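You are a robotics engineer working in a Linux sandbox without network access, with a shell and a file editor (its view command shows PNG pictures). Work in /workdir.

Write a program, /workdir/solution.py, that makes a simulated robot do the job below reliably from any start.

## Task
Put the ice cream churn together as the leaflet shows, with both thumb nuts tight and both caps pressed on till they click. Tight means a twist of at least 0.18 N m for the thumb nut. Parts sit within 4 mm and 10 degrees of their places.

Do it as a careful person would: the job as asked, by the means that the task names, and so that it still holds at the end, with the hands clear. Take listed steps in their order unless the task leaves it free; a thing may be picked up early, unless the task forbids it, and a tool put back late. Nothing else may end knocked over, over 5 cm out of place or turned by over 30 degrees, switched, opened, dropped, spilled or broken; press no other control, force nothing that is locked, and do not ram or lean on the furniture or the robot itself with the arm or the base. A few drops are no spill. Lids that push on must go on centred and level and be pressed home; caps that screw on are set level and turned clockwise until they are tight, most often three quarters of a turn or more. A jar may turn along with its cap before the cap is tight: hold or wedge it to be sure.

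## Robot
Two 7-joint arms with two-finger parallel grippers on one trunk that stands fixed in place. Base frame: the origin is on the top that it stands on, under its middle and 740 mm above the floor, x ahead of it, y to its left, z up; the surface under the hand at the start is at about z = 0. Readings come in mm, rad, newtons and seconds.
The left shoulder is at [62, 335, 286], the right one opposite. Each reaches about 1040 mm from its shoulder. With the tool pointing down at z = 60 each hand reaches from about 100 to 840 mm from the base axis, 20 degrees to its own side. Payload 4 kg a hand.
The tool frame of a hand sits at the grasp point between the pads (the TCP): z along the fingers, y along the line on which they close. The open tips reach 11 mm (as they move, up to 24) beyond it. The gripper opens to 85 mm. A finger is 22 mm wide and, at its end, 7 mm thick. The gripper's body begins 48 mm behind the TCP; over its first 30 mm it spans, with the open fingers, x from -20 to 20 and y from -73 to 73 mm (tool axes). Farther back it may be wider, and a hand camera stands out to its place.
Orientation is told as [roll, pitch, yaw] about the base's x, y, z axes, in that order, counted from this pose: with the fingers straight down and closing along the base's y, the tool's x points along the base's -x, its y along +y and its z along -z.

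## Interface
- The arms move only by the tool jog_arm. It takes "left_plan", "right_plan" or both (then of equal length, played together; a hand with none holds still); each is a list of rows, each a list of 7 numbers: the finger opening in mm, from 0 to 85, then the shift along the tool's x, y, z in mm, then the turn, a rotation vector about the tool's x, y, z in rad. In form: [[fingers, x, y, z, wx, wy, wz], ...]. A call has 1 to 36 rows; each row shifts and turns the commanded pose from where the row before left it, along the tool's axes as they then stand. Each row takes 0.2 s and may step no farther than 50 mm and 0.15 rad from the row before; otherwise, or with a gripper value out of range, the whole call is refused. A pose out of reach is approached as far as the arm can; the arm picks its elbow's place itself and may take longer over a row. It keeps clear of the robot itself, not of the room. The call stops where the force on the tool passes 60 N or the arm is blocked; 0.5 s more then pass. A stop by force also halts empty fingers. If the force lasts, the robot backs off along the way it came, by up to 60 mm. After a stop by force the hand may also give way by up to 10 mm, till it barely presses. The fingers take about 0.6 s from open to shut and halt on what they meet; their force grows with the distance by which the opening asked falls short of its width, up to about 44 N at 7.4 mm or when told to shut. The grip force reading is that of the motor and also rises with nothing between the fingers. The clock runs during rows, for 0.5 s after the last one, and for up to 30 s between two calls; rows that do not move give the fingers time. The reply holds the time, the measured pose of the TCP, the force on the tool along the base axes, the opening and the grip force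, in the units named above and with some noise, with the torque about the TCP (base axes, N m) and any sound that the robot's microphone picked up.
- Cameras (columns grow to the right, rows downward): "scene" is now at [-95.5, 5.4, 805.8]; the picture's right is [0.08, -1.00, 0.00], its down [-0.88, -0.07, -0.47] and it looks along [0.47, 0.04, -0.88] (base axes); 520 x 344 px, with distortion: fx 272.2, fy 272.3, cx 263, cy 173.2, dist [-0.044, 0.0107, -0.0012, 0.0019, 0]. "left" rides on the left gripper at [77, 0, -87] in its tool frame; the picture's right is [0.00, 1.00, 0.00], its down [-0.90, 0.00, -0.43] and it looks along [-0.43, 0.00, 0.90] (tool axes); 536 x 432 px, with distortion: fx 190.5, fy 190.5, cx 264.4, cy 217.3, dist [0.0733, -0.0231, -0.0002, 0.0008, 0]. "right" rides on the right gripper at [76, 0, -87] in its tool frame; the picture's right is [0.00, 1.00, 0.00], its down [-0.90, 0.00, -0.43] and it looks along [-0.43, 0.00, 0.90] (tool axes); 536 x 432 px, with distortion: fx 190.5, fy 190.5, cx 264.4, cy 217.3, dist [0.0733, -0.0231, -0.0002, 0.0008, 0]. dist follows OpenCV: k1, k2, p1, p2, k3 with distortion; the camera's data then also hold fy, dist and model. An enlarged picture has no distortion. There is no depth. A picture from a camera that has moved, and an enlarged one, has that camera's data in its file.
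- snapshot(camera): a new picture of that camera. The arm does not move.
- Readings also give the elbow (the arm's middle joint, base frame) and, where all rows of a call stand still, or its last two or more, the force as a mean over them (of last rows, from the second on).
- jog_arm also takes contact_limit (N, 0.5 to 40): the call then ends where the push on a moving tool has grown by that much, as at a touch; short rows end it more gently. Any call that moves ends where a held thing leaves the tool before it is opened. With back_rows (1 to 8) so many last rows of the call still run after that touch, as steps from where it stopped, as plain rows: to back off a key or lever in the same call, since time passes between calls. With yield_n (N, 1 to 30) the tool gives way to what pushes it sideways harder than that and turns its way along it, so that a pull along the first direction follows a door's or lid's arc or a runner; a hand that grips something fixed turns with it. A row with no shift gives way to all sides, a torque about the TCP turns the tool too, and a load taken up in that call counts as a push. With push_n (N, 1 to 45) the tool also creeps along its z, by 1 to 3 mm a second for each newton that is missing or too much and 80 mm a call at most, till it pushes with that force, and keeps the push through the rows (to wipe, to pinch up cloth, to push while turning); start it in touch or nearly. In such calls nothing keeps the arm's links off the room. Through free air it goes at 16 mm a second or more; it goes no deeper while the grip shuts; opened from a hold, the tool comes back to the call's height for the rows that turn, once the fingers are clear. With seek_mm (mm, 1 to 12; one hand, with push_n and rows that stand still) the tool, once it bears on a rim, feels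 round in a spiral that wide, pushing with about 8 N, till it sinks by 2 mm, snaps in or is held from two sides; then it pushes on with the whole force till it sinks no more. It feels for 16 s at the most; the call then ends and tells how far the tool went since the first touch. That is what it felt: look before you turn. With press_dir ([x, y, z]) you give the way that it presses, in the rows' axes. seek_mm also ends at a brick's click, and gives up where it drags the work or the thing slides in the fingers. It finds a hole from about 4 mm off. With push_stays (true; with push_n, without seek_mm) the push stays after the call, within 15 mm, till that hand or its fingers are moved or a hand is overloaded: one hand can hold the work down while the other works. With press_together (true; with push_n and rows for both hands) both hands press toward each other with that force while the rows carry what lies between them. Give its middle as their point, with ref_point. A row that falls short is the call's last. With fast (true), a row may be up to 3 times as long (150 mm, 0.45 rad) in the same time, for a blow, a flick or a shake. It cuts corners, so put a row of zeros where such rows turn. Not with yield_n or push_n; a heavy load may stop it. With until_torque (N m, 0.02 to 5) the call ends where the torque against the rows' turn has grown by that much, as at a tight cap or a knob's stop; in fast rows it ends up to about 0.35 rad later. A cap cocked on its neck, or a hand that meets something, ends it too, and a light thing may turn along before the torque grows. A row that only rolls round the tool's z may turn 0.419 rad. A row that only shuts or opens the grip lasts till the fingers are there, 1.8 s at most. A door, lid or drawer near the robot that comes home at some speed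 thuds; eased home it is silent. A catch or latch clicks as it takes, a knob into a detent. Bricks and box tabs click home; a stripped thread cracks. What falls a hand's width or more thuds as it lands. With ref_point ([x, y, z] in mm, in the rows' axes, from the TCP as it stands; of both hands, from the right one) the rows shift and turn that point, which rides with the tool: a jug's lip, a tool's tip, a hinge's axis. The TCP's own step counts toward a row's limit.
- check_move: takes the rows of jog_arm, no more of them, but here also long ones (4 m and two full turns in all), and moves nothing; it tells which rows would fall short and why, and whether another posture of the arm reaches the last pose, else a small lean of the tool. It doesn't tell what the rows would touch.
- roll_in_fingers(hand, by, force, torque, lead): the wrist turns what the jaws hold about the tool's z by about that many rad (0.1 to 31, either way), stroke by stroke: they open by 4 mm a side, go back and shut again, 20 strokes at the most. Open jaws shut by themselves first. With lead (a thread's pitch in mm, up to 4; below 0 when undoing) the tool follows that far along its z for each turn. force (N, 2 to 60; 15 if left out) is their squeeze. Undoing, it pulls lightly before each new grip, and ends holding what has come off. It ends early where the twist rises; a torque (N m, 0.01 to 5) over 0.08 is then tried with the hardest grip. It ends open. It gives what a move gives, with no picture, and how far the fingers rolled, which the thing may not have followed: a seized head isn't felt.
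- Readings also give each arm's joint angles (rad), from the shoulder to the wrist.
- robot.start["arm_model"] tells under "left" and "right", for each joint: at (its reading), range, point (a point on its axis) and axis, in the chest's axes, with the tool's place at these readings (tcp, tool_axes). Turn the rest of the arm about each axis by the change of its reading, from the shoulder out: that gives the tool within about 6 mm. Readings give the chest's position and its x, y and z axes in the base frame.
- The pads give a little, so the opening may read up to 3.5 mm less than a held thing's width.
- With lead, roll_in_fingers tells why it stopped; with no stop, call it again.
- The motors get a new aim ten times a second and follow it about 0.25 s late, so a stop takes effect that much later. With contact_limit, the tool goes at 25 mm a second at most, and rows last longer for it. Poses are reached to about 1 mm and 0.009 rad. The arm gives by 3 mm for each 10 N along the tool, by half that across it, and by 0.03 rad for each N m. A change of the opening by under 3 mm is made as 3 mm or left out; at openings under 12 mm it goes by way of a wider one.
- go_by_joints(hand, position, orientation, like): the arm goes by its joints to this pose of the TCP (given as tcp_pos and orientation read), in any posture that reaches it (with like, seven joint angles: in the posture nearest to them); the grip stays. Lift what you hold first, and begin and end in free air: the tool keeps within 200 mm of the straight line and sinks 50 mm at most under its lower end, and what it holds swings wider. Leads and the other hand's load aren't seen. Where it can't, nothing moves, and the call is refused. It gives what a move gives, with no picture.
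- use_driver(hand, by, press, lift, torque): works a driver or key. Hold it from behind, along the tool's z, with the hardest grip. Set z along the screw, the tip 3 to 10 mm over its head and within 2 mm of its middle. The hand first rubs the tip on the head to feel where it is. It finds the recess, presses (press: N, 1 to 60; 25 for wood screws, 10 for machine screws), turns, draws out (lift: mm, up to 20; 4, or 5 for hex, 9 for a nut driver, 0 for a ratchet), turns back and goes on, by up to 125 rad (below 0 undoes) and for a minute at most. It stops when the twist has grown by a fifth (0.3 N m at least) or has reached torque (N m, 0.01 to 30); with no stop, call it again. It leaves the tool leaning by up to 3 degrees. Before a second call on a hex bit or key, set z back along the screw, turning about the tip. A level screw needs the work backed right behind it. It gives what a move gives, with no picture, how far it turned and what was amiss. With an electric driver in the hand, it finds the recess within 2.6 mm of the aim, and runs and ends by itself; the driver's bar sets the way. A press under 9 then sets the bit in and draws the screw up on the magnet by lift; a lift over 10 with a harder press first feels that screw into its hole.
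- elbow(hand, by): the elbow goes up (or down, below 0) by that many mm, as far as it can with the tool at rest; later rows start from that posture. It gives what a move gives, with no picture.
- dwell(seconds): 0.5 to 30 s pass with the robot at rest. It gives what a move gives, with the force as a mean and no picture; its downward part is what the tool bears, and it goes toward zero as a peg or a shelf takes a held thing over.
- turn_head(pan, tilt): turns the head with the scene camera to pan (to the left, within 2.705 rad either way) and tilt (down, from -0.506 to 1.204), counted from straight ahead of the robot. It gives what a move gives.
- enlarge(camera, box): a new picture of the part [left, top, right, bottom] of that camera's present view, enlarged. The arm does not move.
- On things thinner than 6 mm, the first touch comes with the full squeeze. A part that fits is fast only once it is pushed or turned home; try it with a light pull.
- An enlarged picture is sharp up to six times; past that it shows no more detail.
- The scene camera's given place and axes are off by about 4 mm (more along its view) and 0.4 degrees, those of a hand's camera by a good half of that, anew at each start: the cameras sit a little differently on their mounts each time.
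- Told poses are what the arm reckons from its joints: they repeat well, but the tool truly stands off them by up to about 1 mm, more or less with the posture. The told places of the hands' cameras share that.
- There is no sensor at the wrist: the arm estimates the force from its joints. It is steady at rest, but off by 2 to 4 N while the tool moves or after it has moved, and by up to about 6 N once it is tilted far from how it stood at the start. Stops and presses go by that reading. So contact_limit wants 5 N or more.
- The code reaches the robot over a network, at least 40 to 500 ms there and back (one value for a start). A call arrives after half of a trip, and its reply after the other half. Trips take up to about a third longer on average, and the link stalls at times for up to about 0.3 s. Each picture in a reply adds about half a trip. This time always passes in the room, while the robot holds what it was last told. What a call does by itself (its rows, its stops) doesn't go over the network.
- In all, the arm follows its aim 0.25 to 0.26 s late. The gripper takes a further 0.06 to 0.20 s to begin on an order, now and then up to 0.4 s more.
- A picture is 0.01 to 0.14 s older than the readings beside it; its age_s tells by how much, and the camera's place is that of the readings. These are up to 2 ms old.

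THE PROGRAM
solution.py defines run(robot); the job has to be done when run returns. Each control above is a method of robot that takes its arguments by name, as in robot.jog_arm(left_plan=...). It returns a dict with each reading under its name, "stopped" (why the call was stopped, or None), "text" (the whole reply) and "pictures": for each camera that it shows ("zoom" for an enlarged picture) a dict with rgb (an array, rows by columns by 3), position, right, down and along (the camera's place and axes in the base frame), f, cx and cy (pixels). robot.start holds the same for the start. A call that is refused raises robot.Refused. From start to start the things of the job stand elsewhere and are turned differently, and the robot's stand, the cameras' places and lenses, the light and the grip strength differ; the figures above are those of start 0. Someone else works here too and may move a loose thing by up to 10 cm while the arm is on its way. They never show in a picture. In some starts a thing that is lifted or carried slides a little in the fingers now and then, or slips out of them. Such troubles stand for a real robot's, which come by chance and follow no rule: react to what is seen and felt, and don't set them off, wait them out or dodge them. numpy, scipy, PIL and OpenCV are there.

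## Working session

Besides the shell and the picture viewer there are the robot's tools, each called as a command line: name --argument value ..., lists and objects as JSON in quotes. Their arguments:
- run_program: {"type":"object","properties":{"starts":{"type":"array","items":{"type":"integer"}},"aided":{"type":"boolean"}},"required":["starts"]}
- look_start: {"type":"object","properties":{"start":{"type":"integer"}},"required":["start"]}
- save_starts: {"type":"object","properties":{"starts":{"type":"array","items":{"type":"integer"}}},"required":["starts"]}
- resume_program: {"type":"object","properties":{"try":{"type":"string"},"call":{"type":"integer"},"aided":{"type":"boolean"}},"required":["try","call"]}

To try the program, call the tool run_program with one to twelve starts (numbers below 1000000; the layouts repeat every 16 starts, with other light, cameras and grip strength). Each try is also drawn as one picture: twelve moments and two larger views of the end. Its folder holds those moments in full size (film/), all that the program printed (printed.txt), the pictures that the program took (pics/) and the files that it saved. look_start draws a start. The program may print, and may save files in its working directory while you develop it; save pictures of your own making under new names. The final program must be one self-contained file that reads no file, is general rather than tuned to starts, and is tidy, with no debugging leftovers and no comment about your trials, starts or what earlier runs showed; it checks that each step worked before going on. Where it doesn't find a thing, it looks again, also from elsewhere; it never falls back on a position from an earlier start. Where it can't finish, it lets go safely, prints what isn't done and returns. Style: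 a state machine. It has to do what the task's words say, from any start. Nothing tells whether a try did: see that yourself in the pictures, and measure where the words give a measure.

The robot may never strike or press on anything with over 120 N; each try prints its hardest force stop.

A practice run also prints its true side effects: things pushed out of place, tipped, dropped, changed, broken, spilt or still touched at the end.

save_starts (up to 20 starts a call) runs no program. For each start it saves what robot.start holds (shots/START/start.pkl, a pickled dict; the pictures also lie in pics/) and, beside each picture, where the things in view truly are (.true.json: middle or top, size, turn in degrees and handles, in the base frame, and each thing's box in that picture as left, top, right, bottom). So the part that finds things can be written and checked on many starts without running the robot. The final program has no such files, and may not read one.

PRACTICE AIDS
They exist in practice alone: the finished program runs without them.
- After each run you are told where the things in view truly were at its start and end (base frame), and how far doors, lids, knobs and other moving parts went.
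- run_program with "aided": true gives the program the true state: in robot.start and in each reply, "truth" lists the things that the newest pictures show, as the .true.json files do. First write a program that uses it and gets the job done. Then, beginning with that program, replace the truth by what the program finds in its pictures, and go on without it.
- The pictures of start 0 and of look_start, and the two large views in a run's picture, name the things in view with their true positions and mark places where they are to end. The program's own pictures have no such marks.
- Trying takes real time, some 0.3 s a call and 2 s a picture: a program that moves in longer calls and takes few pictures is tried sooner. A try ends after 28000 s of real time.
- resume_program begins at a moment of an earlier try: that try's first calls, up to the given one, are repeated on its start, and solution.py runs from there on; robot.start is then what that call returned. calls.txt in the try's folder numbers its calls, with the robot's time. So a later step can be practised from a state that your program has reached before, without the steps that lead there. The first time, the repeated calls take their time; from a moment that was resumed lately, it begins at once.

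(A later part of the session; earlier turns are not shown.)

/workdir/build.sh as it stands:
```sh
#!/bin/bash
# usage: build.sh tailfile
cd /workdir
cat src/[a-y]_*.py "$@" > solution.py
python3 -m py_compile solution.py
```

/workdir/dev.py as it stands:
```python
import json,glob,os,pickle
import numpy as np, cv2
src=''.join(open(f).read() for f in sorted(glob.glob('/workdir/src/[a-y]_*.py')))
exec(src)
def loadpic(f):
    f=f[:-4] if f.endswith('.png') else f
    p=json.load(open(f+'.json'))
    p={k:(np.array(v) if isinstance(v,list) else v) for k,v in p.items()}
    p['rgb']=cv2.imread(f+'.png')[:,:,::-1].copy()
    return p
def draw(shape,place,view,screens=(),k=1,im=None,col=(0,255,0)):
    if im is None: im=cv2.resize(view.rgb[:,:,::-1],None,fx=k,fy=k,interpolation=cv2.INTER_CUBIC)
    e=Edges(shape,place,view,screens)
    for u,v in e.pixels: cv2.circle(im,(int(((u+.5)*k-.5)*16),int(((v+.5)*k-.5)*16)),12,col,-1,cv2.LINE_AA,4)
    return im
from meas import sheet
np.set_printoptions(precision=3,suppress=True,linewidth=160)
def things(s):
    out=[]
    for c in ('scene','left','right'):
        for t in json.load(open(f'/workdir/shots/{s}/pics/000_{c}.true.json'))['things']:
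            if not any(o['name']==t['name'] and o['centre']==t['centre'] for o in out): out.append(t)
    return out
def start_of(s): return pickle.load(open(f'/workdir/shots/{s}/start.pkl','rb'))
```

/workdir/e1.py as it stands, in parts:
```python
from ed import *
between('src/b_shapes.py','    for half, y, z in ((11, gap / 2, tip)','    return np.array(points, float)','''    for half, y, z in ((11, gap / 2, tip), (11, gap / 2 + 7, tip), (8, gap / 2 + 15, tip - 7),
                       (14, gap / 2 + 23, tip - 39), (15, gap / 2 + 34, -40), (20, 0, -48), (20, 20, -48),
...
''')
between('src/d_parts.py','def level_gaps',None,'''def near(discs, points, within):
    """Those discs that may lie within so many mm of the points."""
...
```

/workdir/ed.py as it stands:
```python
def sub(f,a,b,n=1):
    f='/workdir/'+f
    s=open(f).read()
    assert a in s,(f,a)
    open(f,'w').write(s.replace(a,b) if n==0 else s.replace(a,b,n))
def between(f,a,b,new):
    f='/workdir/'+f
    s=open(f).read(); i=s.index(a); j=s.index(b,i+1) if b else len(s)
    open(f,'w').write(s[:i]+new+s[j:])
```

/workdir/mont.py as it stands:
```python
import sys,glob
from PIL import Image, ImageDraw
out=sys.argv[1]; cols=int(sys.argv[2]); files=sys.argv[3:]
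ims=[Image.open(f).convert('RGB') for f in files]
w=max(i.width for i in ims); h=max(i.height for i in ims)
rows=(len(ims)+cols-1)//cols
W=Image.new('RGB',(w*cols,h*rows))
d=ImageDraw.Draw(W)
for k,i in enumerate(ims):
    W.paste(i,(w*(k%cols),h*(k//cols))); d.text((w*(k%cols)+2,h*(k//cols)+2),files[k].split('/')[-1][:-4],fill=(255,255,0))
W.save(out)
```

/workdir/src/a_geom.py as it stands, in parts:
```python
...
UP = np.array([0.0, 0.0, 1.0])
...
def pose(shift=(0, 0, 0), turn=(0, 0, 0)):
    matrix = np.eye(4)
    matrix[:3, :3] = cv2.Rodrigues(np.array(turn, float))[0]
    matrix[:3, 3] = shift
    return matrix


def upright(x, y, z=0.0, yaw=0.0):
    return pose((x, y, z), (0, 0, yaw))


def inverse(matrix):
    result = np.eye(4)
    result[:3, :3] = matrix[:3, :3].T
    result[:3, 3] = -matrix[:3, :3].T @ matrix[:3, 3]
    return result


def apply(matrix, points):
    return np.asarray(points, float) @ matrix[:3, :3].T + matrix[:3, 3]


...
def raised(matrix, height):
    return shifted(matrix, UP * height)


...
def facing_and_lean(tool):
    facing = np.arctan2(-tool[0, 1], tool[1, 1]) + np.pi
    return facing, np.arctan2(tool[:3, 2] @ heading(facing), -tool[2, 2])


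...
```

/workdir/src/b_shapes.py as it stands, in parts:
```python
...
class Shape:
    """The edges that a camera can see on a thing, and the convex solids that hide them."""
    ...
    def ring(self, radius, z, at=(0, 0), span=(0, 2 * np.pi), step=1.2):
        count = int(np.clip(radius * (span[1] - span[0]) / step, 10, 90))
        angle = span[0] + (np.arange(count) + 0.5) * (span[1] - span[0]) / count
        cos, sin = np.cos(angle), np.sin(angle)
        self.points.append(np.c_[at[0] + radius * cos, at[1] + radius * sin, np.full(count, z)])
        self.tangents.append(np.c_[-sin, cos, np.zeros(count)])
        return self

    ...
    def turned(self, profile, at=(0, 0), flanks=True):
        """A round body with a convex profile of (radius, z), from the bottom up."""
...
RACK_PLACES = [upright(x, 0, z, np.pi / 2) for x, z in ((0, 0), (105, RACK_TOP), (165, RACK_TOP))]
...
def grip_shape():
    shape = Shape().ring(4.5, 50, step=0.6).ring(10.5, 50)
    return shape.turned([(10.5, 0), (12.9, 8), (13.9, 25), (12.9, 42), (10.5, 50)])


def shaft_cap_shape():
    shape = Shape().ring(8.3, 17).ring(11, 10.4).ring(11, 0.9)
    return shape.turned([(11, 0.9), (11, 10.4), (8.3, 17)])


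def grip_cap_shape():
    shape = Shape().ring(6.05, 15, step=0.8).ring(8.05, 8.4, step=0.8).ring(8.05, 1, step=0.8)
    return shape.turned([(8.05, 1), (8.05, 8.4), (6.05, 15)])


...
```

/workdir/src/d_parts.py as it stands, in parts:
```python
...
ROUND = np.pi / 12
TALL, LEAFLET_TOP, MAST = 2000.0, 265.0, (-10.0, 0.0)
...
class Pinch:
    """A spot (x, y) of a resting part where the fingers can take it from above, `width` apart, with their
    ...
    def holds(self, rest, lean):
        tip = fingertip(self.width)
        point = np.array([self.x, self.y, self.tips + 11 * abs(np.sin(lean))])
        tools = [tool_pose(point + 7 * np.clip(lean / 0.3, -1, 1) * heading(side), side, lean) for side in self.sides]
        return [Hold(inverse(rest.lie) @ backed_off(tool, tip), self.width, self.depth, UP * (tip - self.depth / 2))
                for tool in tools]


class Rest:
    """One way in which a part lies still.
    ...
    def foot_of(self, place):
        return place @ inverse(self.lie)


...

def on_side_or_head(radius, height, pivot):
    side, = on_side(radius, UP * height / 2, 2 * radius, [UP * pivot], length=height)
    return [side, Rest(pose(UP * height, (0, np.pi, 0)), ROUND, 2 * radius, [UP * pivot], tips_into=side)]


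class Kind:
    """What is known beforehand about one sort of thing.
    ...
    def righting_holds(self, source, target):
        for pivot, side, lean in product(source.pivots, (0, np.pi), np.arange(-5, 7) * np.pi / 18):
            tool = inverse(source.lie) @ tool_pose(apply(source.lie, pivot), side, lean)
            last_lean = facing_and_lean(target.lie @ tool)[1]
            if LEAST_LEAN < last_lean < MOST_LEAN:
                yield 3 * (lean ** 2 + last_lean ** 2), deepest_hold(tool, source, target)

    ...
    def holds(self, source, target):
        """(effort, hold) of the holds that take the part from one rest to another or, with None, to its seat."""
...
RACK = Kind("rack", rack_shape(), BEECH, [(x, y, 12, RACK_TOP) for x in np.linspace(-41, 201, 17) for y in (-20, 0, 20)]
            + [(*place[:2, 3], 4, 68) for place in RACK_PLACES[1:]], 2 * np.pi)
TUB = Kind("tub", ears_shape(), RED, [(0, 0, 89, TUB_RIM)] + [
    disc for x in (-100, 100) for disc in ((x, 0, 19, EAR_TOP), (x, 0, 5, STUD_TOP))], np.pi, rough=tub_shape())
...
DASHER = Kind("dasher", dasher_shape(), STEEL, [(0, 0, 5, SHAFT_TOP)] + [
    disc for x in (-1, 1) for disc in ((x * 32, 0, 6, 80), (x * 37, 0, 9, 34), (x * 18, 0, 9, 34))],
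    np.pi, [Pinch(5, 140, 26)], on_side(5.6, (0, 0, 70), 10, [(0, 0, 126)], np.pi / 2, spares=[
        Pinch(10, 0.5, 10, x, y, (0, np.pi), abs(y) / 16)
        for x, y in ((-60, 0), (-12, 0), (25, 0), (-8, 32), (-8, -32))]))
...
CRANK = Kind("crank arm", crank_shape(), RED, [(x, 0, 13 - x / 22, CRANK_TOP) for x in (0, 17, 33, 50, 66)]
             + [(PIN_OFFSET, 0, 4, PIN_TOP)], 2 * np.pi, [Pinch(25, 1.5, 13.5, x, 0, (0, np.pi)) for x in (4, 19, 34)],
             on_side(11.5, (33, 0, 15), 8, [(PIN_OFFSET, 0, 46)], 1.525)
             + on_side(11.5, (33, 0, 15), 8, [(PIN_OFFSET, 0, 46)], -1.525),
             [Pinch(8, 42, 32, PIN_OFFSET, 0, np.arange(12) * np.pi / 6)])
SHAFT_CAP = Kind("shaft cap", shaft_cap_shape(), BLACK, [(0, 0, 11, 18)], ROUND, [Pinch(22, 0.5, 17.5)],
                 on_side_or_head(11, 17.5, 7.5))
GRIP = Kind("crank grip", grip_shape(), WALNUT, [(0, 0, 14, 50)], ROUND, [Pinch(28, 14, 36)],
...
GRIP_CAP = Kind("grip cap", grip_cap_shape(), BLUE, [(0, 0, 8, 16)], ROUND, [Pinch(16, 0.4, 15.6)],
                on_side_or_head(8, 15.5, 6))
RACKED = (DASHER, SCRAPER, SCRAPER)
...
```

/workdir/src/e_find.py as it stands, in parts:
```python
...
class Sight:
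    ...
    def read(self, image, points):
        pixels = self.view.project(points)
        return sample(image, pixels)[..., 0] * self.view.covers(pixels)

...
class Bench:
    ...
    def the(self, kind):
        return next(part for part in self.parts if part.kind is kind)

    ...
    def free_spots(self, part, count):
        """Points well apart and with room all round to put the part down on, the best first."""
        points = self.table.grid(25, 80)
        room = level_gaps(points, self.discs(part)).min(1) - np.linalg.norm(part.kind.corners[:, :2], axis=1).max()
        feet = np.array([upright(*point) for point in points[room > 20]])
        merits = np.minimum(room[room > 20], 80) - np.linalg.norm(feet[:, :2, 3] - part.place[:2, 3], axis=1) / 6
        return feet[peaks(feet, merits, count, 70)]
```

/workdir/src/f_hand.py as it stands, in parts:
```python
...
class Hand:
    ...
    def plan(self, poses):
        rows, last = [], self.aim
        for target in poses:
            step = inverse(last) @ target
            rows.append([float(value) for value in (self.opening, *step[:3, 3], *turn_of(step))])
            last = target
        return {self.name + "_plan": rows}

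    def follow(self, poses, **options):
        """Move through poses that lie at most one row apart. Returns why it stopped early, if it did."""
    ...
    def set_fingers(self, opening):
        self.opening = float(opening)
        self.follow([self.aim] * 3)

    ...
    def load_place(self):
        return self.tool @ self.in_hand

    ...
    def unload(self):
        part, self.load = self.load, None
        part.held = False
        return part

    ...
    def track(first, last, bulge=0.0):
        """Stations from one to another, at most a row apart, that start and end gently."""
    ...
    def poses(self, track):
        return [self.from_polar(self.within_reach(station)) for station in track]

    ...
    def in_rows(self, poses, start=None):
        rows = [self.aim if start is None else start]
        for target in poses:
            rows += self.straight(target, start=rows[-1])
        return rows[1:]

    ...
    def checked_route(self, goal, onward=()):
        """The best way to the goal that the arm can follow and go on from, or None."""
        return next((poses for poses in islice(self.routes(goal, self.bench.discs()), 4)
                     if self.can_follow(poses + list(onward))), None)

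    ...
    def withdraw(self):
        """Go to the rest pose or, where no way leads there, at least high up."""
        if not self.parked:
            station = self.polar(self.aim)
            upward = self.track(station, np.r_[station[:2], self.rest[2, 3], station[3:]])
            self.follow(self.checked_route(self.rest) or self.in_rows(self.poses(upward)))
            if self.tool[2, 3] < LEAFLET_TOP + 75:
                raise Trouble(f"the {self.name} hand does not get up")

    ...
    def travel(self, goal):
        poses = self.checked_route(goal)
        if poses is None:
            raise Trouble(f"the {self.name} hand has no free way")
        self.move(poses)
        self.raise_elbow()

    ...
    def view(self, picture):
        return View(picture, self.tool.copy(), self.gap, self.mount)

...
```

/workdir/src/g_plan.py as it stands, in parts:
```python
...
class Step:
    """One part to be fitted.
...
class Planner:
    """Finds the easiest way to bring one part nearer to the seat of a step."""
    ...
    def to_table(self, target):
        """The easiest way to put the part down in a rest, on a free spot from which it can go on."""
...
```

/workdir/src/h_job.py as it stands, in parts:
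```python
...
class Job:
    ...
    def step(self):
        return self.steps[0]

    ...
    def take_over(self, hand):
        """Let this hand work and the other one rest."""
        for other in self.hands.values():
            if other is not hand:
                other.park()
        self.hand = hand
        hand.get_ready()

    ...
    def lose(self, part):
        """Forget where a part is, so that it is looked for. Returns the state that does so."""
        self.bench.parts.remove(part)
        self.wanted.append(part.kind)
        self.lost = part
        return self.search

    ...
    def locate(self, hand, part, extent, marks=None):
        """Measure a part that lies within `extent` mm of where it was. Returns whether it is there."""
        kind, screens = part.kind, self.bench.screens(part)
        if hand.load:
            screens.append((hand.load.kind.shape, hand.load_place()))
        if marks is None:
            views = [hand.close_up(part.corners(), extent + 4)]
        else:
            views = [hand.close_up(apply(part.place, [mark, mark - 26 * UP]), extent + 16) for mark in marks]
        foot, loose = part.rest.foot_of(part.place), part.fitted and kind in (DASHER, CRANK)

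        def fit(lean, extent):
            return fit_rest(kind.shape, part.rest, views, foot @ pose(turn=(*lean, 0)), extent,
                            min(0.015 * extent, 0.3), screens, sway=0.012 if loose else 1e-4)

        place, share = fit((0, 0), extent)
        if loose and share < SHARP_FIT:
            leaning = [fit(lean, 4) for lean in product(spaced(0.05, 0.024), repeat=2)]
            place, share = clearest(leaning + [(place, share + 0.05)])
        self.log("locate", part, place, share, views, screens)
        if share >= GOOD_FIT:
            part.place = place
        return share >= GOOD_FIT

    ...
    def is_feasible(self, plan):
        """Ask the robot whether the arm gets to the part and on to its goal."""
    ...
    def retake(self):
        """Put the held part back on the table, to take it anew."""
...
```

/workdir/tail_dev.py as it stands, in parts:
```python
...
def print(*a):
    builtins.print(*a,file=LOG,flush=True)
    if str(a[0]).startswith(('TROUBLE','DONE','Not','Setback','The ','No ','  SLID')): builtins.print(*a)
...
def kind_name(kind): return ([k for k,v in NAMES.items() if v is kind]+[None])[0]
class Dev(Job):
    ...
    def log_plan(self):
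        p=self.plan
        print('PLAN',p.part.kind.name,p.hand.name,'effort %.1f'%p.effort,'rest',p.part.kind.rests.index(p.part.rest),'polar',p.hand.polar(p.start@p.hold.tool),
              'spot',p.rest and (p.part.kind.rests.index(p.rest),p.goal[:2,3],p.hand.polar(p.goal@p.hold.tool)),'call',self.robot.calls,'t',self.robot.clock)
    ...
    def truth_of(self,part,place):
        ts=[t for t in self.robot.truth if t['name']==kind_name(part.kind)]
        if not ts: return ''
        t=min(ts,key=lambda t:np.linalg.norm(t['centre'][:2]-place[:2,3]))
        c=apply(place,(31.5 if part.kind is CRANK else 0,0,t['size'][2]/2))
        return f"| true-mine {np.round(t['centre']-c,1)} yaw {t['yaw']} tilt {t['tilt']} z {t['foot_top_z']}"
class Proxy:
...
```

View /workdir/m.png

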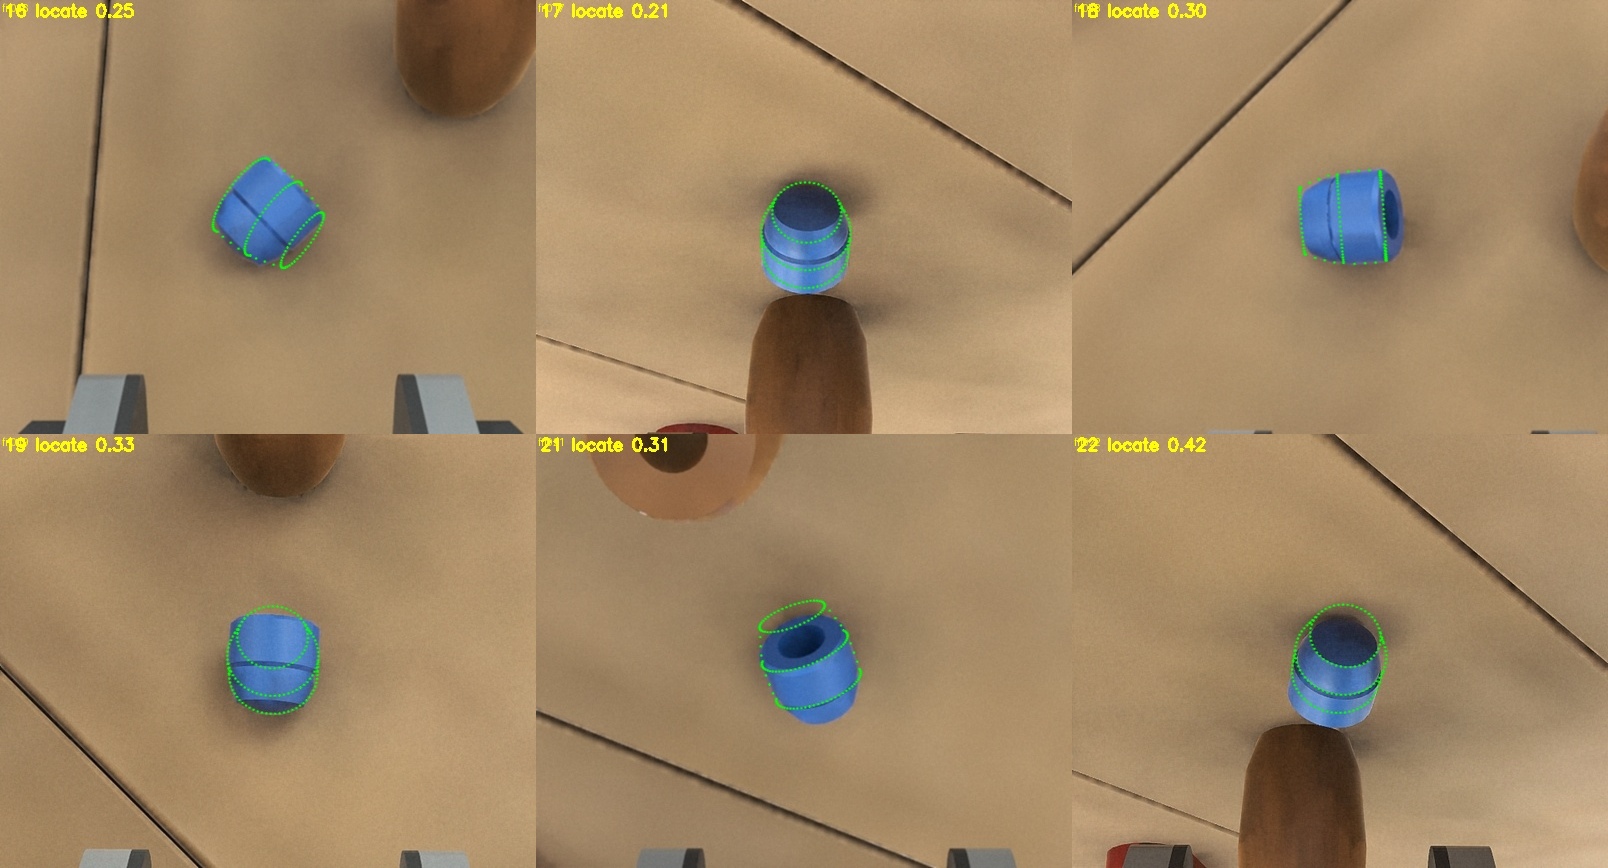

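View /workdir/runs/044_start49/film.png

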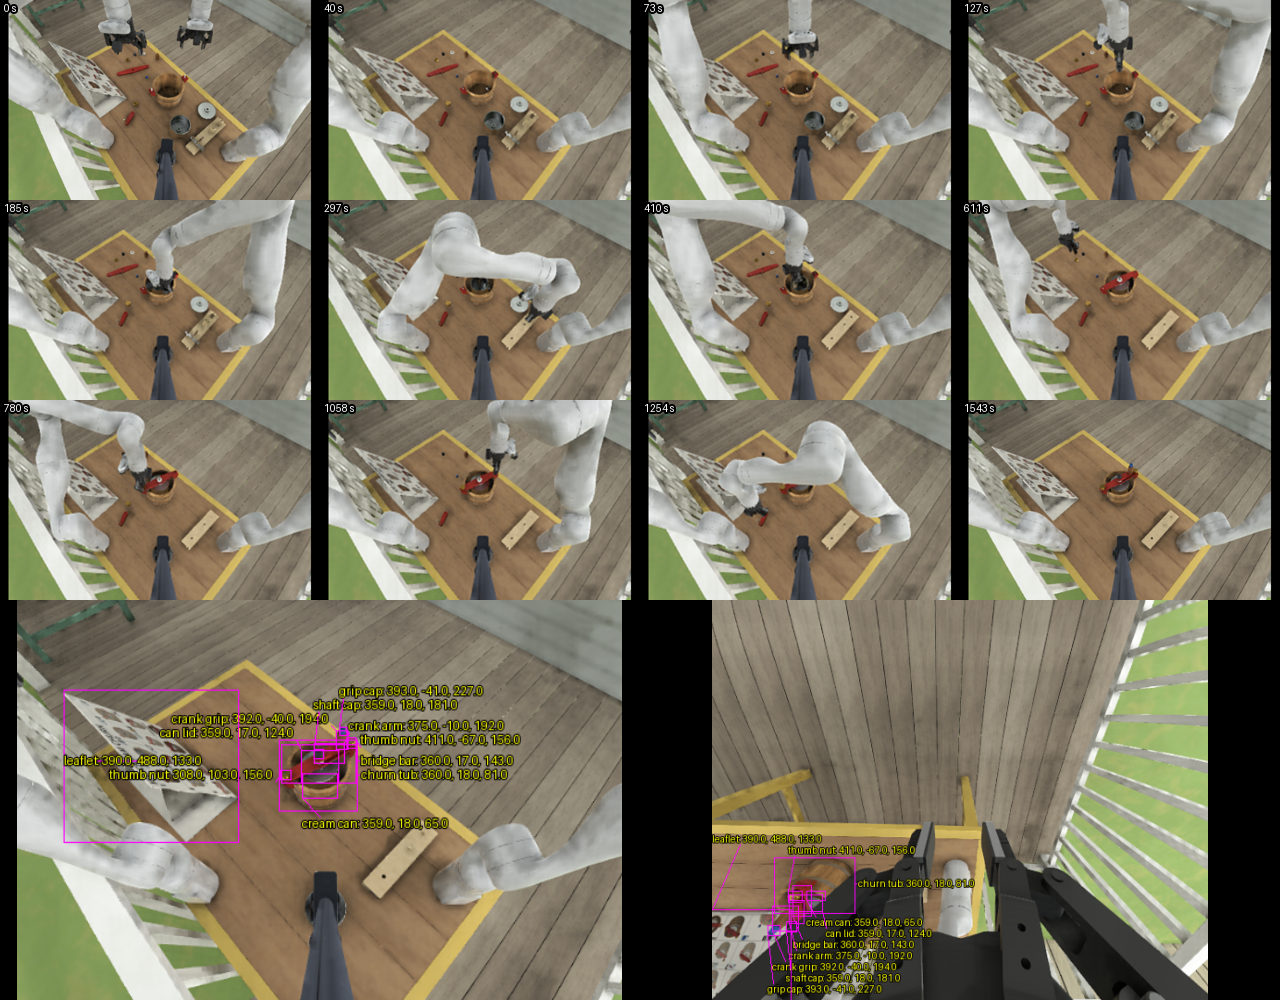

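```bash
cd /workdir; python3 mont.py m.png 3 runs/043_start44/fit0{48,49,52,53,59,61}.jpg; sed -n '20,35p;208,222p;296,308p' runs/043_start44/log.txt | cut -c1-170; cat x1.py; ls -la runs/043_start44/*.pkl runs/04[12]*/*.pkl
```

```text
gap 21.6 force [-0.2 -1.2  3. ] tool [-0.84  0.15  0.73]
[3] held shaft cap 0.18 at [406.6 240.2  -0.1] -44.9 moved [-0.3  0.4 -0. ] [-0.1  0.1  0. ] | true-mine [-0.6 -0.2  0.1] yaw 56.0 tilt 0 z [0.0, 18.0]
Setback TEST topple shaft cap
Setback: the shaft cap slipped out of the left hand.
found shaft cap rest 2 [344.5 170.1  17.5] 157 | true-mine [0.5 0.9 0.5] yaw 126.0 tilt 0 z [0.0, 18.0] call 133
PLAN shaft cap left effort 12.8 rest 2 polar [ -0.49 328.55  24.78  -1.48   0.87] spot (1, array([443.33, 216.96]), array([ -0.29, 409.03,  22.39,   0.29,  -0.7 ])) call 
found shaft cap rest 0 [344.7 170.3   0. ] 67 | true-mine [0.3 0.7 0. ] yaw 126.0 tilt 0 z [0.0, 18.0] call 138
[4] locate shaft cap 0.63 at [344.8 170.5  -0. ] 67.2 moved [ 0.2 -0.  -0. ] [0. 0. 0.] | true-mine [0.2 0.5 0. ] yaw 126.0 tilt 0 z [0.0, 18.0]
PLAN shaft cap right effort 2.4 rest 0 polar [  1.06 576.83  24.71   0.37  -0.  ] spot None call 139 t 242.5
found shaft cap rest 0 [344.7 170.5  -0. ] 82 | true-mine [0.3 0.5 0. ] yaw 126.0 tilt 0 z [0.0, 18.0] call 149
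[5] locate shaft cap 0.7 at [344.7 170.6  -0. ] 82.2 moved [ 0.1  0.  -0. ] [0. 0. 0.] | true-mine [0.3 0.4 0. ] yaw 126.0 tilt 0 z [0.0, 18.0]
[6] locate shaft cap 0.55 at [344.9 170.9  -0.1] 82.2 moved [ 0.3 -0.1 -0. ] [0. 0. 0.] | true-mine [0.1 0.1 0.1] yaw 126.0 tilt 0 z [0.0, 18.0]
gap 22.0 force [ 0.3  0.5 -0.1] tool [ 0.6  -0.06 -0.16]
[7] held shaft cap 0.51 at [345.6 170.8  -0.1] 82.2 moved [ 0.  -0.1 -0. ] [-0.   0.2  0. ] | true-mine [-0.6 -0.8  0.1] yaw 126.0 tilt 0 z [0.0, 18.0]
DONE righted shaft cap | true-mine [ -0.2  -0.4 -29.9] yaw 126.0 tilt 0 z [0.0, 18.0] call 158
[8] held shaft cap 0.56 at [152.7  38.6  38.8] 89.8 moved [-0.1  0.  -0.1] [ 0. -0.  0.] | true-mine [-0.7 -0.6  0.2] yaw 134.0 tilt 0 z [39.0, 57.0]
gap 22.0 force [2.3 2.1 2.3] tool [ 0.37 -0.07  0.34]
[70] held shaft cap 0.21 at [153.8  38.6  -0.1] -89.9 moved [-0.2  0.5 -0. ] [-0.1  0.1 -0. ] 
Setback TEST topple shaft cap
Setback: the shaft cap slipped out of the left hand.
found shaft cap rest 0 [134.3  53.5   0. ] -46  call 2220
PLAN shaft cap right effort 1.9 rest 0 polar [  1.39 393.24  24.72  -0.36  -0.  ] spot None call 2221 t 4626.5
found shaft cap rest 0 [135.6  52.8   0. ] 59  call 2232
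[71] locate shaft cap 0.71 at [135.6  52.9  -0. ] 59.4 moved [ 0.1  0.  -0. ] [0. 0. 0.] 
[72] locate shaft cap 0.53 at [135.2  52.6  -0. ] 59.4 moved [-0.5  0.2 -0. ] [0. 0. 0.] 
gap 21.6 force [-1.5  0.8  0.1] tool [-0.29  0.42  0.52]
[73] held shaft cap 0.53 at [135.2  53.2  -0. ] 59.2 moved [ 0.5 -0.1 -0. ] [-0.   0.2  0. ] 
DONE righted shaft cap  call 2242
    ? right hand would fall short: row 15, 16, 17, 18, 19, 20 (row 15: the arm would meet the robot's body; short by 19.0 mm and 0.087 rad; another posture of the arm rea
    ? right hand would fall short: row 19, 20, 21 (row 19: the arm would meet the robot's body; short by 33.0 mm and 0.105 rad; another posture of the arm reaches the las
    ? right hand would fall short: row 11, 12, 13, 14, 15 (row 11: the arm would meet the robot's body; short by 8.0 mm and 0.035 rad; another posture of the arm reaches 
[90] held crank arm 0.9 at [652.  267.8   0. ] 19.7 moved [-0.1  0.7  0. ] [-0.2  0.2 -1.1] 
    posture 4600 left [-1.18  1.49 -1.47  1.49  0.74  0.7   0.93]
Setback TEST topple crank arm
    * 4603 heard: thud
Setback: the crank arm slipped out of the left hand.
found crank arm rest 0 [673.2 424.6   0. ] -37  call 4617
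PLAN crank arm left effort 1.4 rest 0 polar [  0.14 623.38  25.54  -0.79   0.  ] spot None call 4618 t 9596.5
[91] locate crank arm 0.91 at [673.5 425.9  -0. ] -37.1 moved [-0.6  1.2 -0. ] [-0.   0.   0.1] 
[92] locate crank arm 0.9 at [674.1 425.9  -0. ] -37.0 moved [0.5 0.3 0. ] [-0.   0.   0.1] 
gap 26.0 force [ 1.2 -0.5  1.8] tool [0.13 0.13 0.37]
[93] held crank arm 0.89 at [674.8 426.5  -0. ] -37.9 moved [ 0.2  0.7 -0. ] [-0.1 -0.  -0.8] 
DONE righted crank arm  call 4630
[94] held crank arm 0.92 at [662.8 341.4  40.3] -0.5 moved [-0.1  0.1 -0.1] [-0.1  0.  -0.1] 
from dev import *
import time,re,sys
def view_of(d):
    v=View.__new__(View); v.__dict__.update(d); v.blurred={}; return v
KINDS={k.name:k for k in (TUB,CAN,DASHER,SCRAPER,LID,BRIDGE,COLLAR,NUT,CRANK,SHAFT_CAP,GRIP,GRIP_CAP)}
def recs(run): return pickle.load(open(glob.glob(f'/workdir/runs/{run}*/records.pkl')[0],'rb'))
def slide2(shape, view, place, pivot, swing, twist, screens):
    for extent, step, swing, turn, twist, fine in ((10, 1.25, swing, 0.04, twist, 0.02), (2, 0.5, 0.08, 0.015, min(twist,0.02), 0.006)):
        turns = [nudged(place, (0, 0, 0, 0, pitch, yaw), pivot) for pitch in spaced(swing, turn) for yaw in spaced(twist, fine)]
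        shifts = np.array([pose(pivot[:3, :3] @ (x, 0, z))-np.eye(4) for x in spaced(extent, step) for z in spaced(extent, step)])
        candidates=(np.array(turns)[:,None]+shifts).reshape(-1,4,4)
        place = candidates[scan(shape, [view], place, candidates, step, screens).argmax()]
    return place
if __name__=='__main__':
  for run,ns in (('040_start37',(57,58,59,62,63,64,67,69,72,74)),('039_start40',(50,))):
    for r in recs(run):
        n,what,name,place,share,vd,before,scr=r
        if n not in ns: continue
        v=view_of(vd); screens=[(KINDS[k].rough,p) for k,p in scr]; t=time.time()
        pivot=before@pose((0,0,5))
        s=slide2(BRIDGE.shape,v,before,pivot,0.2,0.09,screens)
        s,sh=settle_on_edges(BRIDGE.shape,[v],s,(1,.3,1,.004,.03,.02),screens,pivot)
        d=inverse(before)@s
        print(n,round(share,2),'->',round(sh,2),'moved',(s-place)[:3,3].round(1),np.degrees(turn_of(d)).round(1),round(time.time()-t,1))
-rw-r--r-- 1 agent agent 12576900 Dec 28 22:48 runs/042_start41/records.pklls: cannot access 'runs/043_start44/*.pkl': No such file or directory
```

View /workdir/m.png

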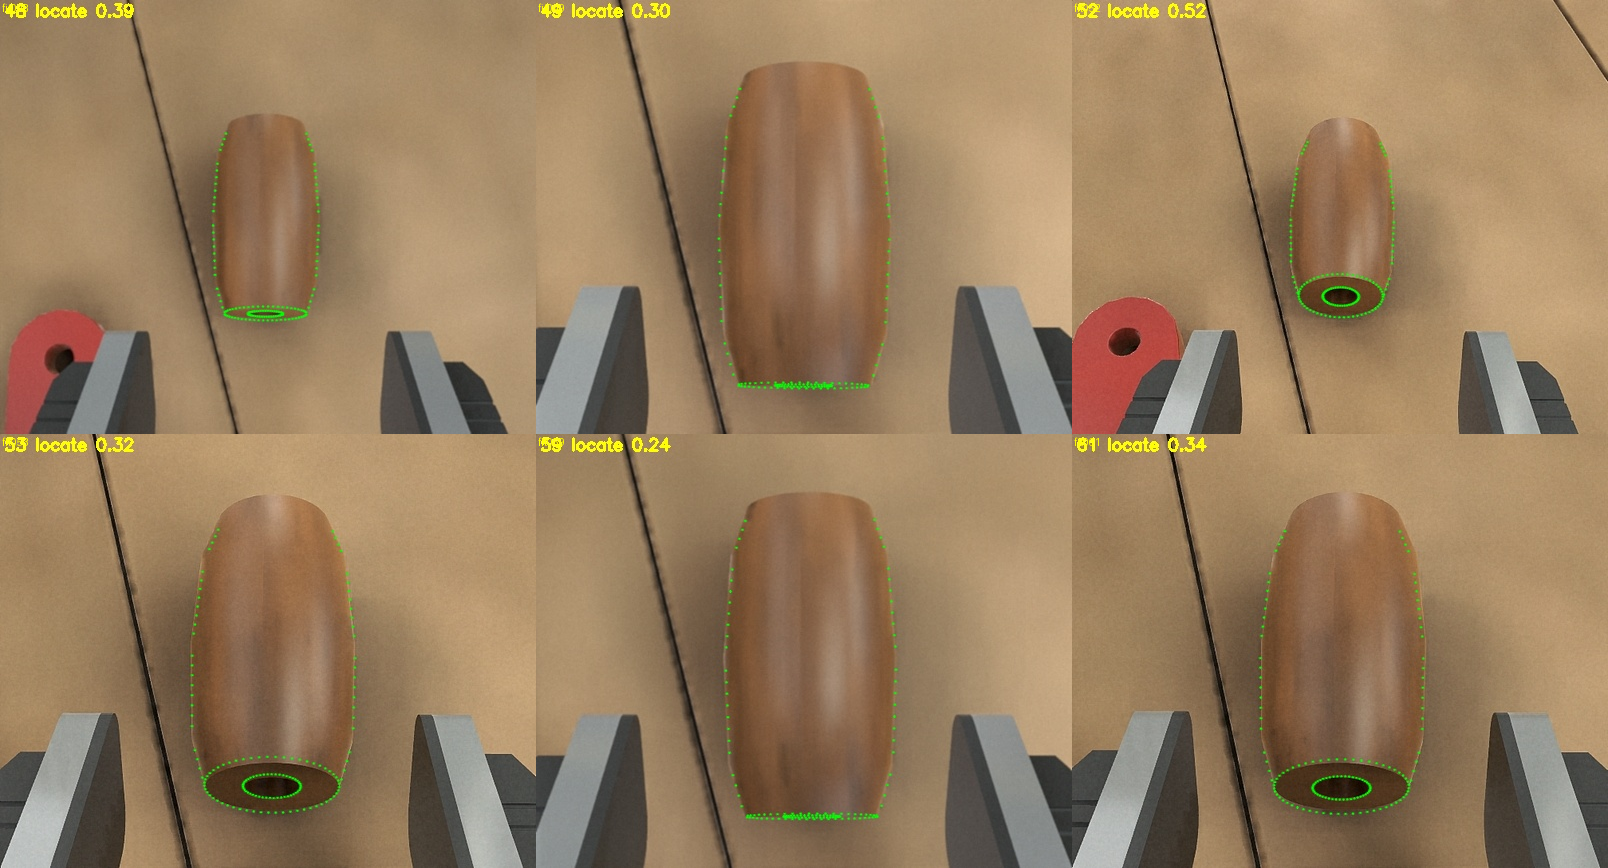

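```bash
cd /workdir; python3 - <<'E'
from ed import *
sub('src/b_shapes.py',"""    shape = Shape().ring(4.5, 50, step=0.6).ring(10.5, 50)
""","""    shape = Shape().ring(4.5, 50, step=0.6).ring(10.5, 50).ring(4.5, 0, step=0.6).ring(10.5, 0)
""")
sub('src/b_shapes.py',"""    shape = Shape().ring(8.3, 17).ring(11, 10.4).ring(11, 0.9)
""","""    shape = Shape().ring(8.3, 17).ring(11, 10.4).ring(11, 0.9).ring(10.1, 0)
""")
sub('src/b_shapes.py',"""    return shape.turned([(11, 0.9), (11, 10.4), (8.3, 17)])""","""    return shape.turned([(10.1, 0), (11, 0.9), (11, 10.4), (8.3, 17)])""")
sub('src/b_shapes.py',"""    return shape.turned([(8.05, 1), (8.05, 8.4), (6.05, 15)])""","""    return shape.ring(7.1, 0).ring(3.6, 0, step=0.6).turned([(7.1, 0), (8.05, 1), (8.05, 8.4), (6.05, 15)])""")
sub('src/d_parts.py','''def on_side_or_head(radius, height, pivot):''','''def on_cone(radius, shoulder, slope):
    """The rest of a cap that lies on its tapering top, which begins at the height `shoulder`."""
    lie = pose(UP * radius * np.cos(slope), (0, np.pi / 2 + slope, 0)) @ pose(-UP * shoulder)
    return [Rest(lie, 2 * np.pi, 2 * radius, [UP * (shoulder - 3)], [Pinch(2 * radius, 0.5, 2 * radius, -2)])]


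def on_side_or_head(radius, height, pivot):''')
sub('src/d_parts.py',"on_side_or_head(11, 17.5, 7.5))","on_side_or_head(11, 17.5, 7.5) + on_cone(11, 10.4, 0.345))")
sub('src/d_parts.py',"on_side_or_head(8, 15.5, 6))","on_side_or_head(8, 15.5, 6) + on_cone(8, 8.4, 0.31))")
sub('src/h_job.py',"""        foot, loose = part.rest.foot_of(part.place), part.fitted and kind in (DASHER, CRANK)
""","""        foot, loose = part.rest.foot_of(part.place), part.fitted and kind in (DASHER, CRANK)
        sway = 0.012 if loose or part.rest is not kind.standing else 1e-4
""")
sub('src/h_job.py',"screens, sway=0.012 if loose else 1e-4)","screens, sway=sway)")
sub('src/e_find.py',"""        feet = np.array([upright(*point) for point in points[room > 20]])
        merits = np.minimum(room[room > 20], 80) -""","""        free = (room > 20) & (points[:, 0] > MAST[0])
        feet = np.array([upright(*point) for point in points[free]])
        merits = np.minimum(room[free], 80) -""")
sub('src/f_hand.py',"""            upward = self.track(station, np.r_[station[:2], self.rest[2, 3], station[3:]])
            self.follow(self.checked_route(self.rest) or self.in_rows(self.poses(upward)))
""","""            upward = [self.in_rows(self.poses(self.track(
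                station, np.r_[station[0] - self.side * turn, station[1] - pull, self.rest[2, 3], station[3:]])))
                for pull in (0, 80, -80) for turn in (0, -0.25, 0.25)]
            self.follow(self.checked_route(self.rest) or next(filter(self.can_follow, upward), upward[0]))
""")
E
cat > tail_lay.py <<'E'

class Lay(Dev):
    """practice only: lay each part down in given rests, forget it, and have it righted again"""
    def lay_plan(self,part,target):
        kind=part.kind; hs=sorted(kind.righting_holds(target,part.rest),key=lambda h:h[0])
        kind.holds=lambda s,t: hs if (s,t)==(part.rest,target) else Kind.holds(kind,s,t)
        try:
            pl=Planner(part,self.step,self.bench,list(self.hands.values()),self.hand)
            pl.onward=lambda rest,foot: 0.0
            return pl.to_table(target)
        finally: del kind.holds
    def choose(self):
        st=self.step
        if not hasattr(st,'t0'): st.t0=self.robot.calls; print('Setback TEST',st.kind.name,st.lays)
        if self.robot.calls>st.t0+330: print('Setback TEST timeout'); return self.advance
        parts=[p for p in self.bench.parts if p.kind is st.kind]
        if st.lays and parts:
            part=parts[0] if not hasattr(st,'part') or st.part not in parts else st.part; st.part=part
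            self.plan=self.lay_plan(part,st.kind.rests[st.lays[0]]); self.plans+=1
            if self.plan.effort==np.inf or self.plans>8: print('Setback TEST cannot lay'); return self.advance
            part.place=self.plan.start; self.log_plan(); self.take_over(self.plan.hand); self.hand.opening=self.plan.hold.opening
            return self.approach if self.is_feasible(self.plan) else self.choose
        nxt=super().choose()
        return self.advance if nxt==self.give_up else nxt
    def set_down(self):
        nxt=super().set_down()
        if self.step.lays:
            self.step.lays.pop(0); self.plans=0
            if not self.step.lays: return self.lose(self.plan.part)
        return nxt
    def sights(self): return islice(super().sights(),14)
    def carry(self):
        hand=self.hand; part=hand.load
        print('DONE righted',part.kind.name,self.truth_of(part,hand.load_place()),'call',self.robot.calls)
        if part.kind is DASHER:
            self.plan.rest=None; hand.travel(hand.rest); hand.travel(raised(self.bench.the(RACK).place@RACK_PLACES[0],60)@inverse(hand.in_hand)); hand.unload(); hand.set_fingers(40)
        else:
            self.retake(); part.upset=False
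        return self.advance
_tell=tell_rest
TELLS=[]
def tell_rest(part,view,rests,screens=()):
    out=_tell(part,view,rests,screens)
    if len(rests)>1 and Lay.job.steps and Lay.job.plan:
        ts=[t for t in Lay.job.robot.truth if t['name']==kind_name(part.kind)]
        TELLS.append((part.kind.name,part.place,part.kind.rests.index(part.rest),{k:x for k,x in view.__dict__.items() if k not in('blurred','picture')},out[0].place,part.kind.rests.index(out[0].rest),out[1],ts))
    return out
MOST_SETBACKS,MOST_PLANS=60,9
def run(robot):
    job=Lay.job=Lay(Proxy(robot))
    job.steps=[]
    for k,l in LAYS:
        s=Step(k,TUB,(0,0,200),10,ROUND); s.lays=list(l); job.steps.append(s)
    try: job.run()
    finally: pickle.dump(job.records,open('records.pkl','wb')); pickle.dump(TELLS,open('tells.pkl','wb'))
E
echo "LAYS=[(GRIP_CAP,[3]),(SHAFT_CAP,[3]),(GRIP_CAP,[1,2]),(SHAFT_CAP,[1,2]),(NUT,[1]),(GRIP,[1]),(COLLAR,[1]),(CRANK,[1]),(SCRAPER,[1]),(CAN,[1])]" > tail_x.py
./build.sh tail_dev.py tail_lay.py tail_x.py && python3 lint.py; cat dev.py; python3 - <<'E'
exec(open('/workdir/dev.py').read())
for k in (GRIP_CAP,SHAFT_CAP):
    r=k.rests[3]
    print(k.name, apply(r.lie,np.concatenate(k.shape.points))[:,2].min(), [(round(e,1),h.middle.round(1),round(facing_and_lean(r.lie@h.tool)[1],2),round(facing_and_lean(h.tool)[1],2)) for e,h in k.holds(r,k.standing)])
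E
```

```text
unknown attrs ['__dict__', 'records']
unused attrs []
unused globals ['run', 'true_place']
long lines [2208, 2210, 2220, 2221, 2223, 2227, 2230, 2233, 2255, 2283, 2298, 2308, 2318] lines 2318
import json,glob,os,pickle
import numpy as np, cv2
src=''.join(open(f).read() for f in sorted(glob.glob('/workdir/src/[a-y]_*.py')))
exec(src)
def loadpic(f):
    f=f[:-4] if f.endswith('.png') else f
    p=json.load(open(f+'.json'))
    p={k:(np.array(v) if isinstance(v,list) else v) for k,v in p.items()}
    p['rgb']=cv2.imread(f+'.png')[:,:,::-1].copy()
    return p
def draw(shape,place,view,screens=(),k=1,im=None,col=(0,255,0)):
    if im is None: im=cv2.resize(view.rgb[:,:,::-1],None,fx=k,fy=k,interpolation=cv2.INTER_CUBIC)
    e=Edges(shape,place,view,screens)
    for u,v in e.pixels: cv2.circle(im,(int(((u+.5)*k-.5)*16),int(((v+.5)*k-.5)*16)),12,col,-1,cv2.LINE_AA,4)
    return im
from meas import sheet
np.set_printoptions(precision=3,suppress=True,linewidth=160)
def things(s):
    out=[]
    for c in ('scene','left','right'):
        for t in json.load(open(f'/workdir/shots/{s}/pics/000_{c}.true.json'))['things']:
            if not any(o['name']==t['name'] and o['centre']==t['centre'] for o in out): out.append(t)
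    return out
def start_of(s): return pickle.load(open(f'/workdir/shots/{s}/start.pkl','rb'))
grip cap -0.14347014671014158 [(np.float64(5.3), array([ 1.,  0., 25.]), np.float64(-0.87), np.float64(1.01)), (np.float64(5.4), array([-2. ,  0. , 24.5]), np.float64(1.05), np.float64(-0.83))]
shaft cap 0.015719083707718795 [(np.float64(5.5), array([ 0. ,  0. , 20.7]), np.float64(-0.87), np.float64(1.04)), (np.float64(5.6), array([-1. ,  0. , 20.2]), np.float64(1.05), np.float64(-0.87))]
```

run_program --starts '[44]' --aided true

```text
start 44: the program ran to its end; ended at 3684 s after 1501 calls; force stops 0; side effects: none; picture: runs/045_start44/film.png
truly, at the start (base frame, mm): churn tub middle [426.0, 32.0, 81.0], turned -132.0 degrees; cream can middle [235.0, -64.0, 53.0], turned 93.0 degrees; dasher shaft middle [81.0, -81.0, 83.0], turned 45.0 degrees; can lid middle [207.0, 154.0, 13.0], turned 101.0 degrees; wooden scraper middle [198.0, -198.0, 51.0], turned 45.0 degrees; wooden scraper middle [156.0, -156.0, 51.0], turned 45.0 degrees; bridge bar middle [485.0, 401.0, 5.0], turned 36.0 degrees; bearing collar middle [380.0, 305.0, 4.0], turned 46.0 degrees; crank arm middle [682.0, 277.0, 37.0], turned 20.0 degrees; crank grip middle [562.0, 303.0, 25.0], turned -73.0 degrees; thumb nut middle [657.0, 454.0, 8.0], turned 40.0 degrees; thumb nut middle [321.0, 251.0, 8.0], turned 163.0 degrees; shaft cap middle [406.0, 240.0, 9.0], turned 56.0 degrees; grip cap middle [511.0, 270.0, 8.0], turned 174.0 degrees; leaflet middle [290.0, 524.0, 133.0], turned 50.0 degrees
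truly, at the end (base frame, mm): 
ething at the grip cap.
Setback: the fingers did not close on the grip cap.
Setback TEST cannot lay
Setback TEST shaft cap [3]
Setback: the fingers met something at the shaft cap.
Setback: the fingers met something at the shaft cap.
Setback: the fingers met something at the shaft cap.
Setback: the fingers met something at the shaft cap.
Setback: the fingers met something at the shaft cap.
Setback TEST cannot lay
Setback TEST grip cap [1, 2]
The grip cap is not where it was.
Setback: the fingers met something at the grip cap.
Setback: the fingers met something at the grip cap.
The grip cap is not where it was.
The grip cap is not where it was.
The grip cap is not where it was.
Setback TEST cannot lay
Setback TEST shaft cap [1, 2]
Setback: the fingers met something at the shaft cap.
Setback: the fingers met something at the shaft cap.
Setback: the fingers met something at the shaft cap.
Setback: the fingers met something at the shaft cap.
Setback: the fingers met something at the shaft cap.
The shaft cap is not where it was.
The shaft cap is not where it was.
Setback TEST timeout
Setback TEST thumb nut [1]
  SLID thumb nut 0 0.12 0.25 [-1.58  4.21  1.4 ]
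DONE righted thumb nut  call 1014
  SLID thumb nut 0 0.25 0.67 [-0.99  0.14 -0.91]
Setback TEST crank grip [1]
Setback: the fingers met something at the crank grip.
Setback: the fingers met something at the crank grip.
Setback: the fingers met something at the crank grip.
Setback: the fingers met something at the crank grip.
Setback: the fingers met something at the crank grip.
Setback: the fingers met something at the crank grip.
Setback: the fingers met something at the crank grip.
Setback: the fingers met something at the crank grip.
Setback: the fingers met something at the crank grip.
No hand can take the crank grip.
Setback TEST collar [1]
Setback: the fingers met something at the collar.
Setback: the fingers met something at the collar.
Setback: the fingers met something at the collar.
Setback: the fingers met something at the collar.
Setback: the fingers met something at the collar.
Setback: the fingers met something at the collar.
Setback TEST cannot lay
Setback TEST crank arm [1]
  SLID crank arm 0 0.5 0.56 [ 0.33  0.35 -0.33]
  SLID crank arm 0.2 0.56 0.64 [ 0.47  0.55 -0.81]
DONE righted crank arm  call 1320
Setback TEST scraper [1]
DONE righted scraper  call 1416
Setback TEST cream can [1]
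  SLID cream can 0 0.26 0.38 [0.62 0.06 1.57]
DONE righted cream can  call 1490
The churn is put together.
```

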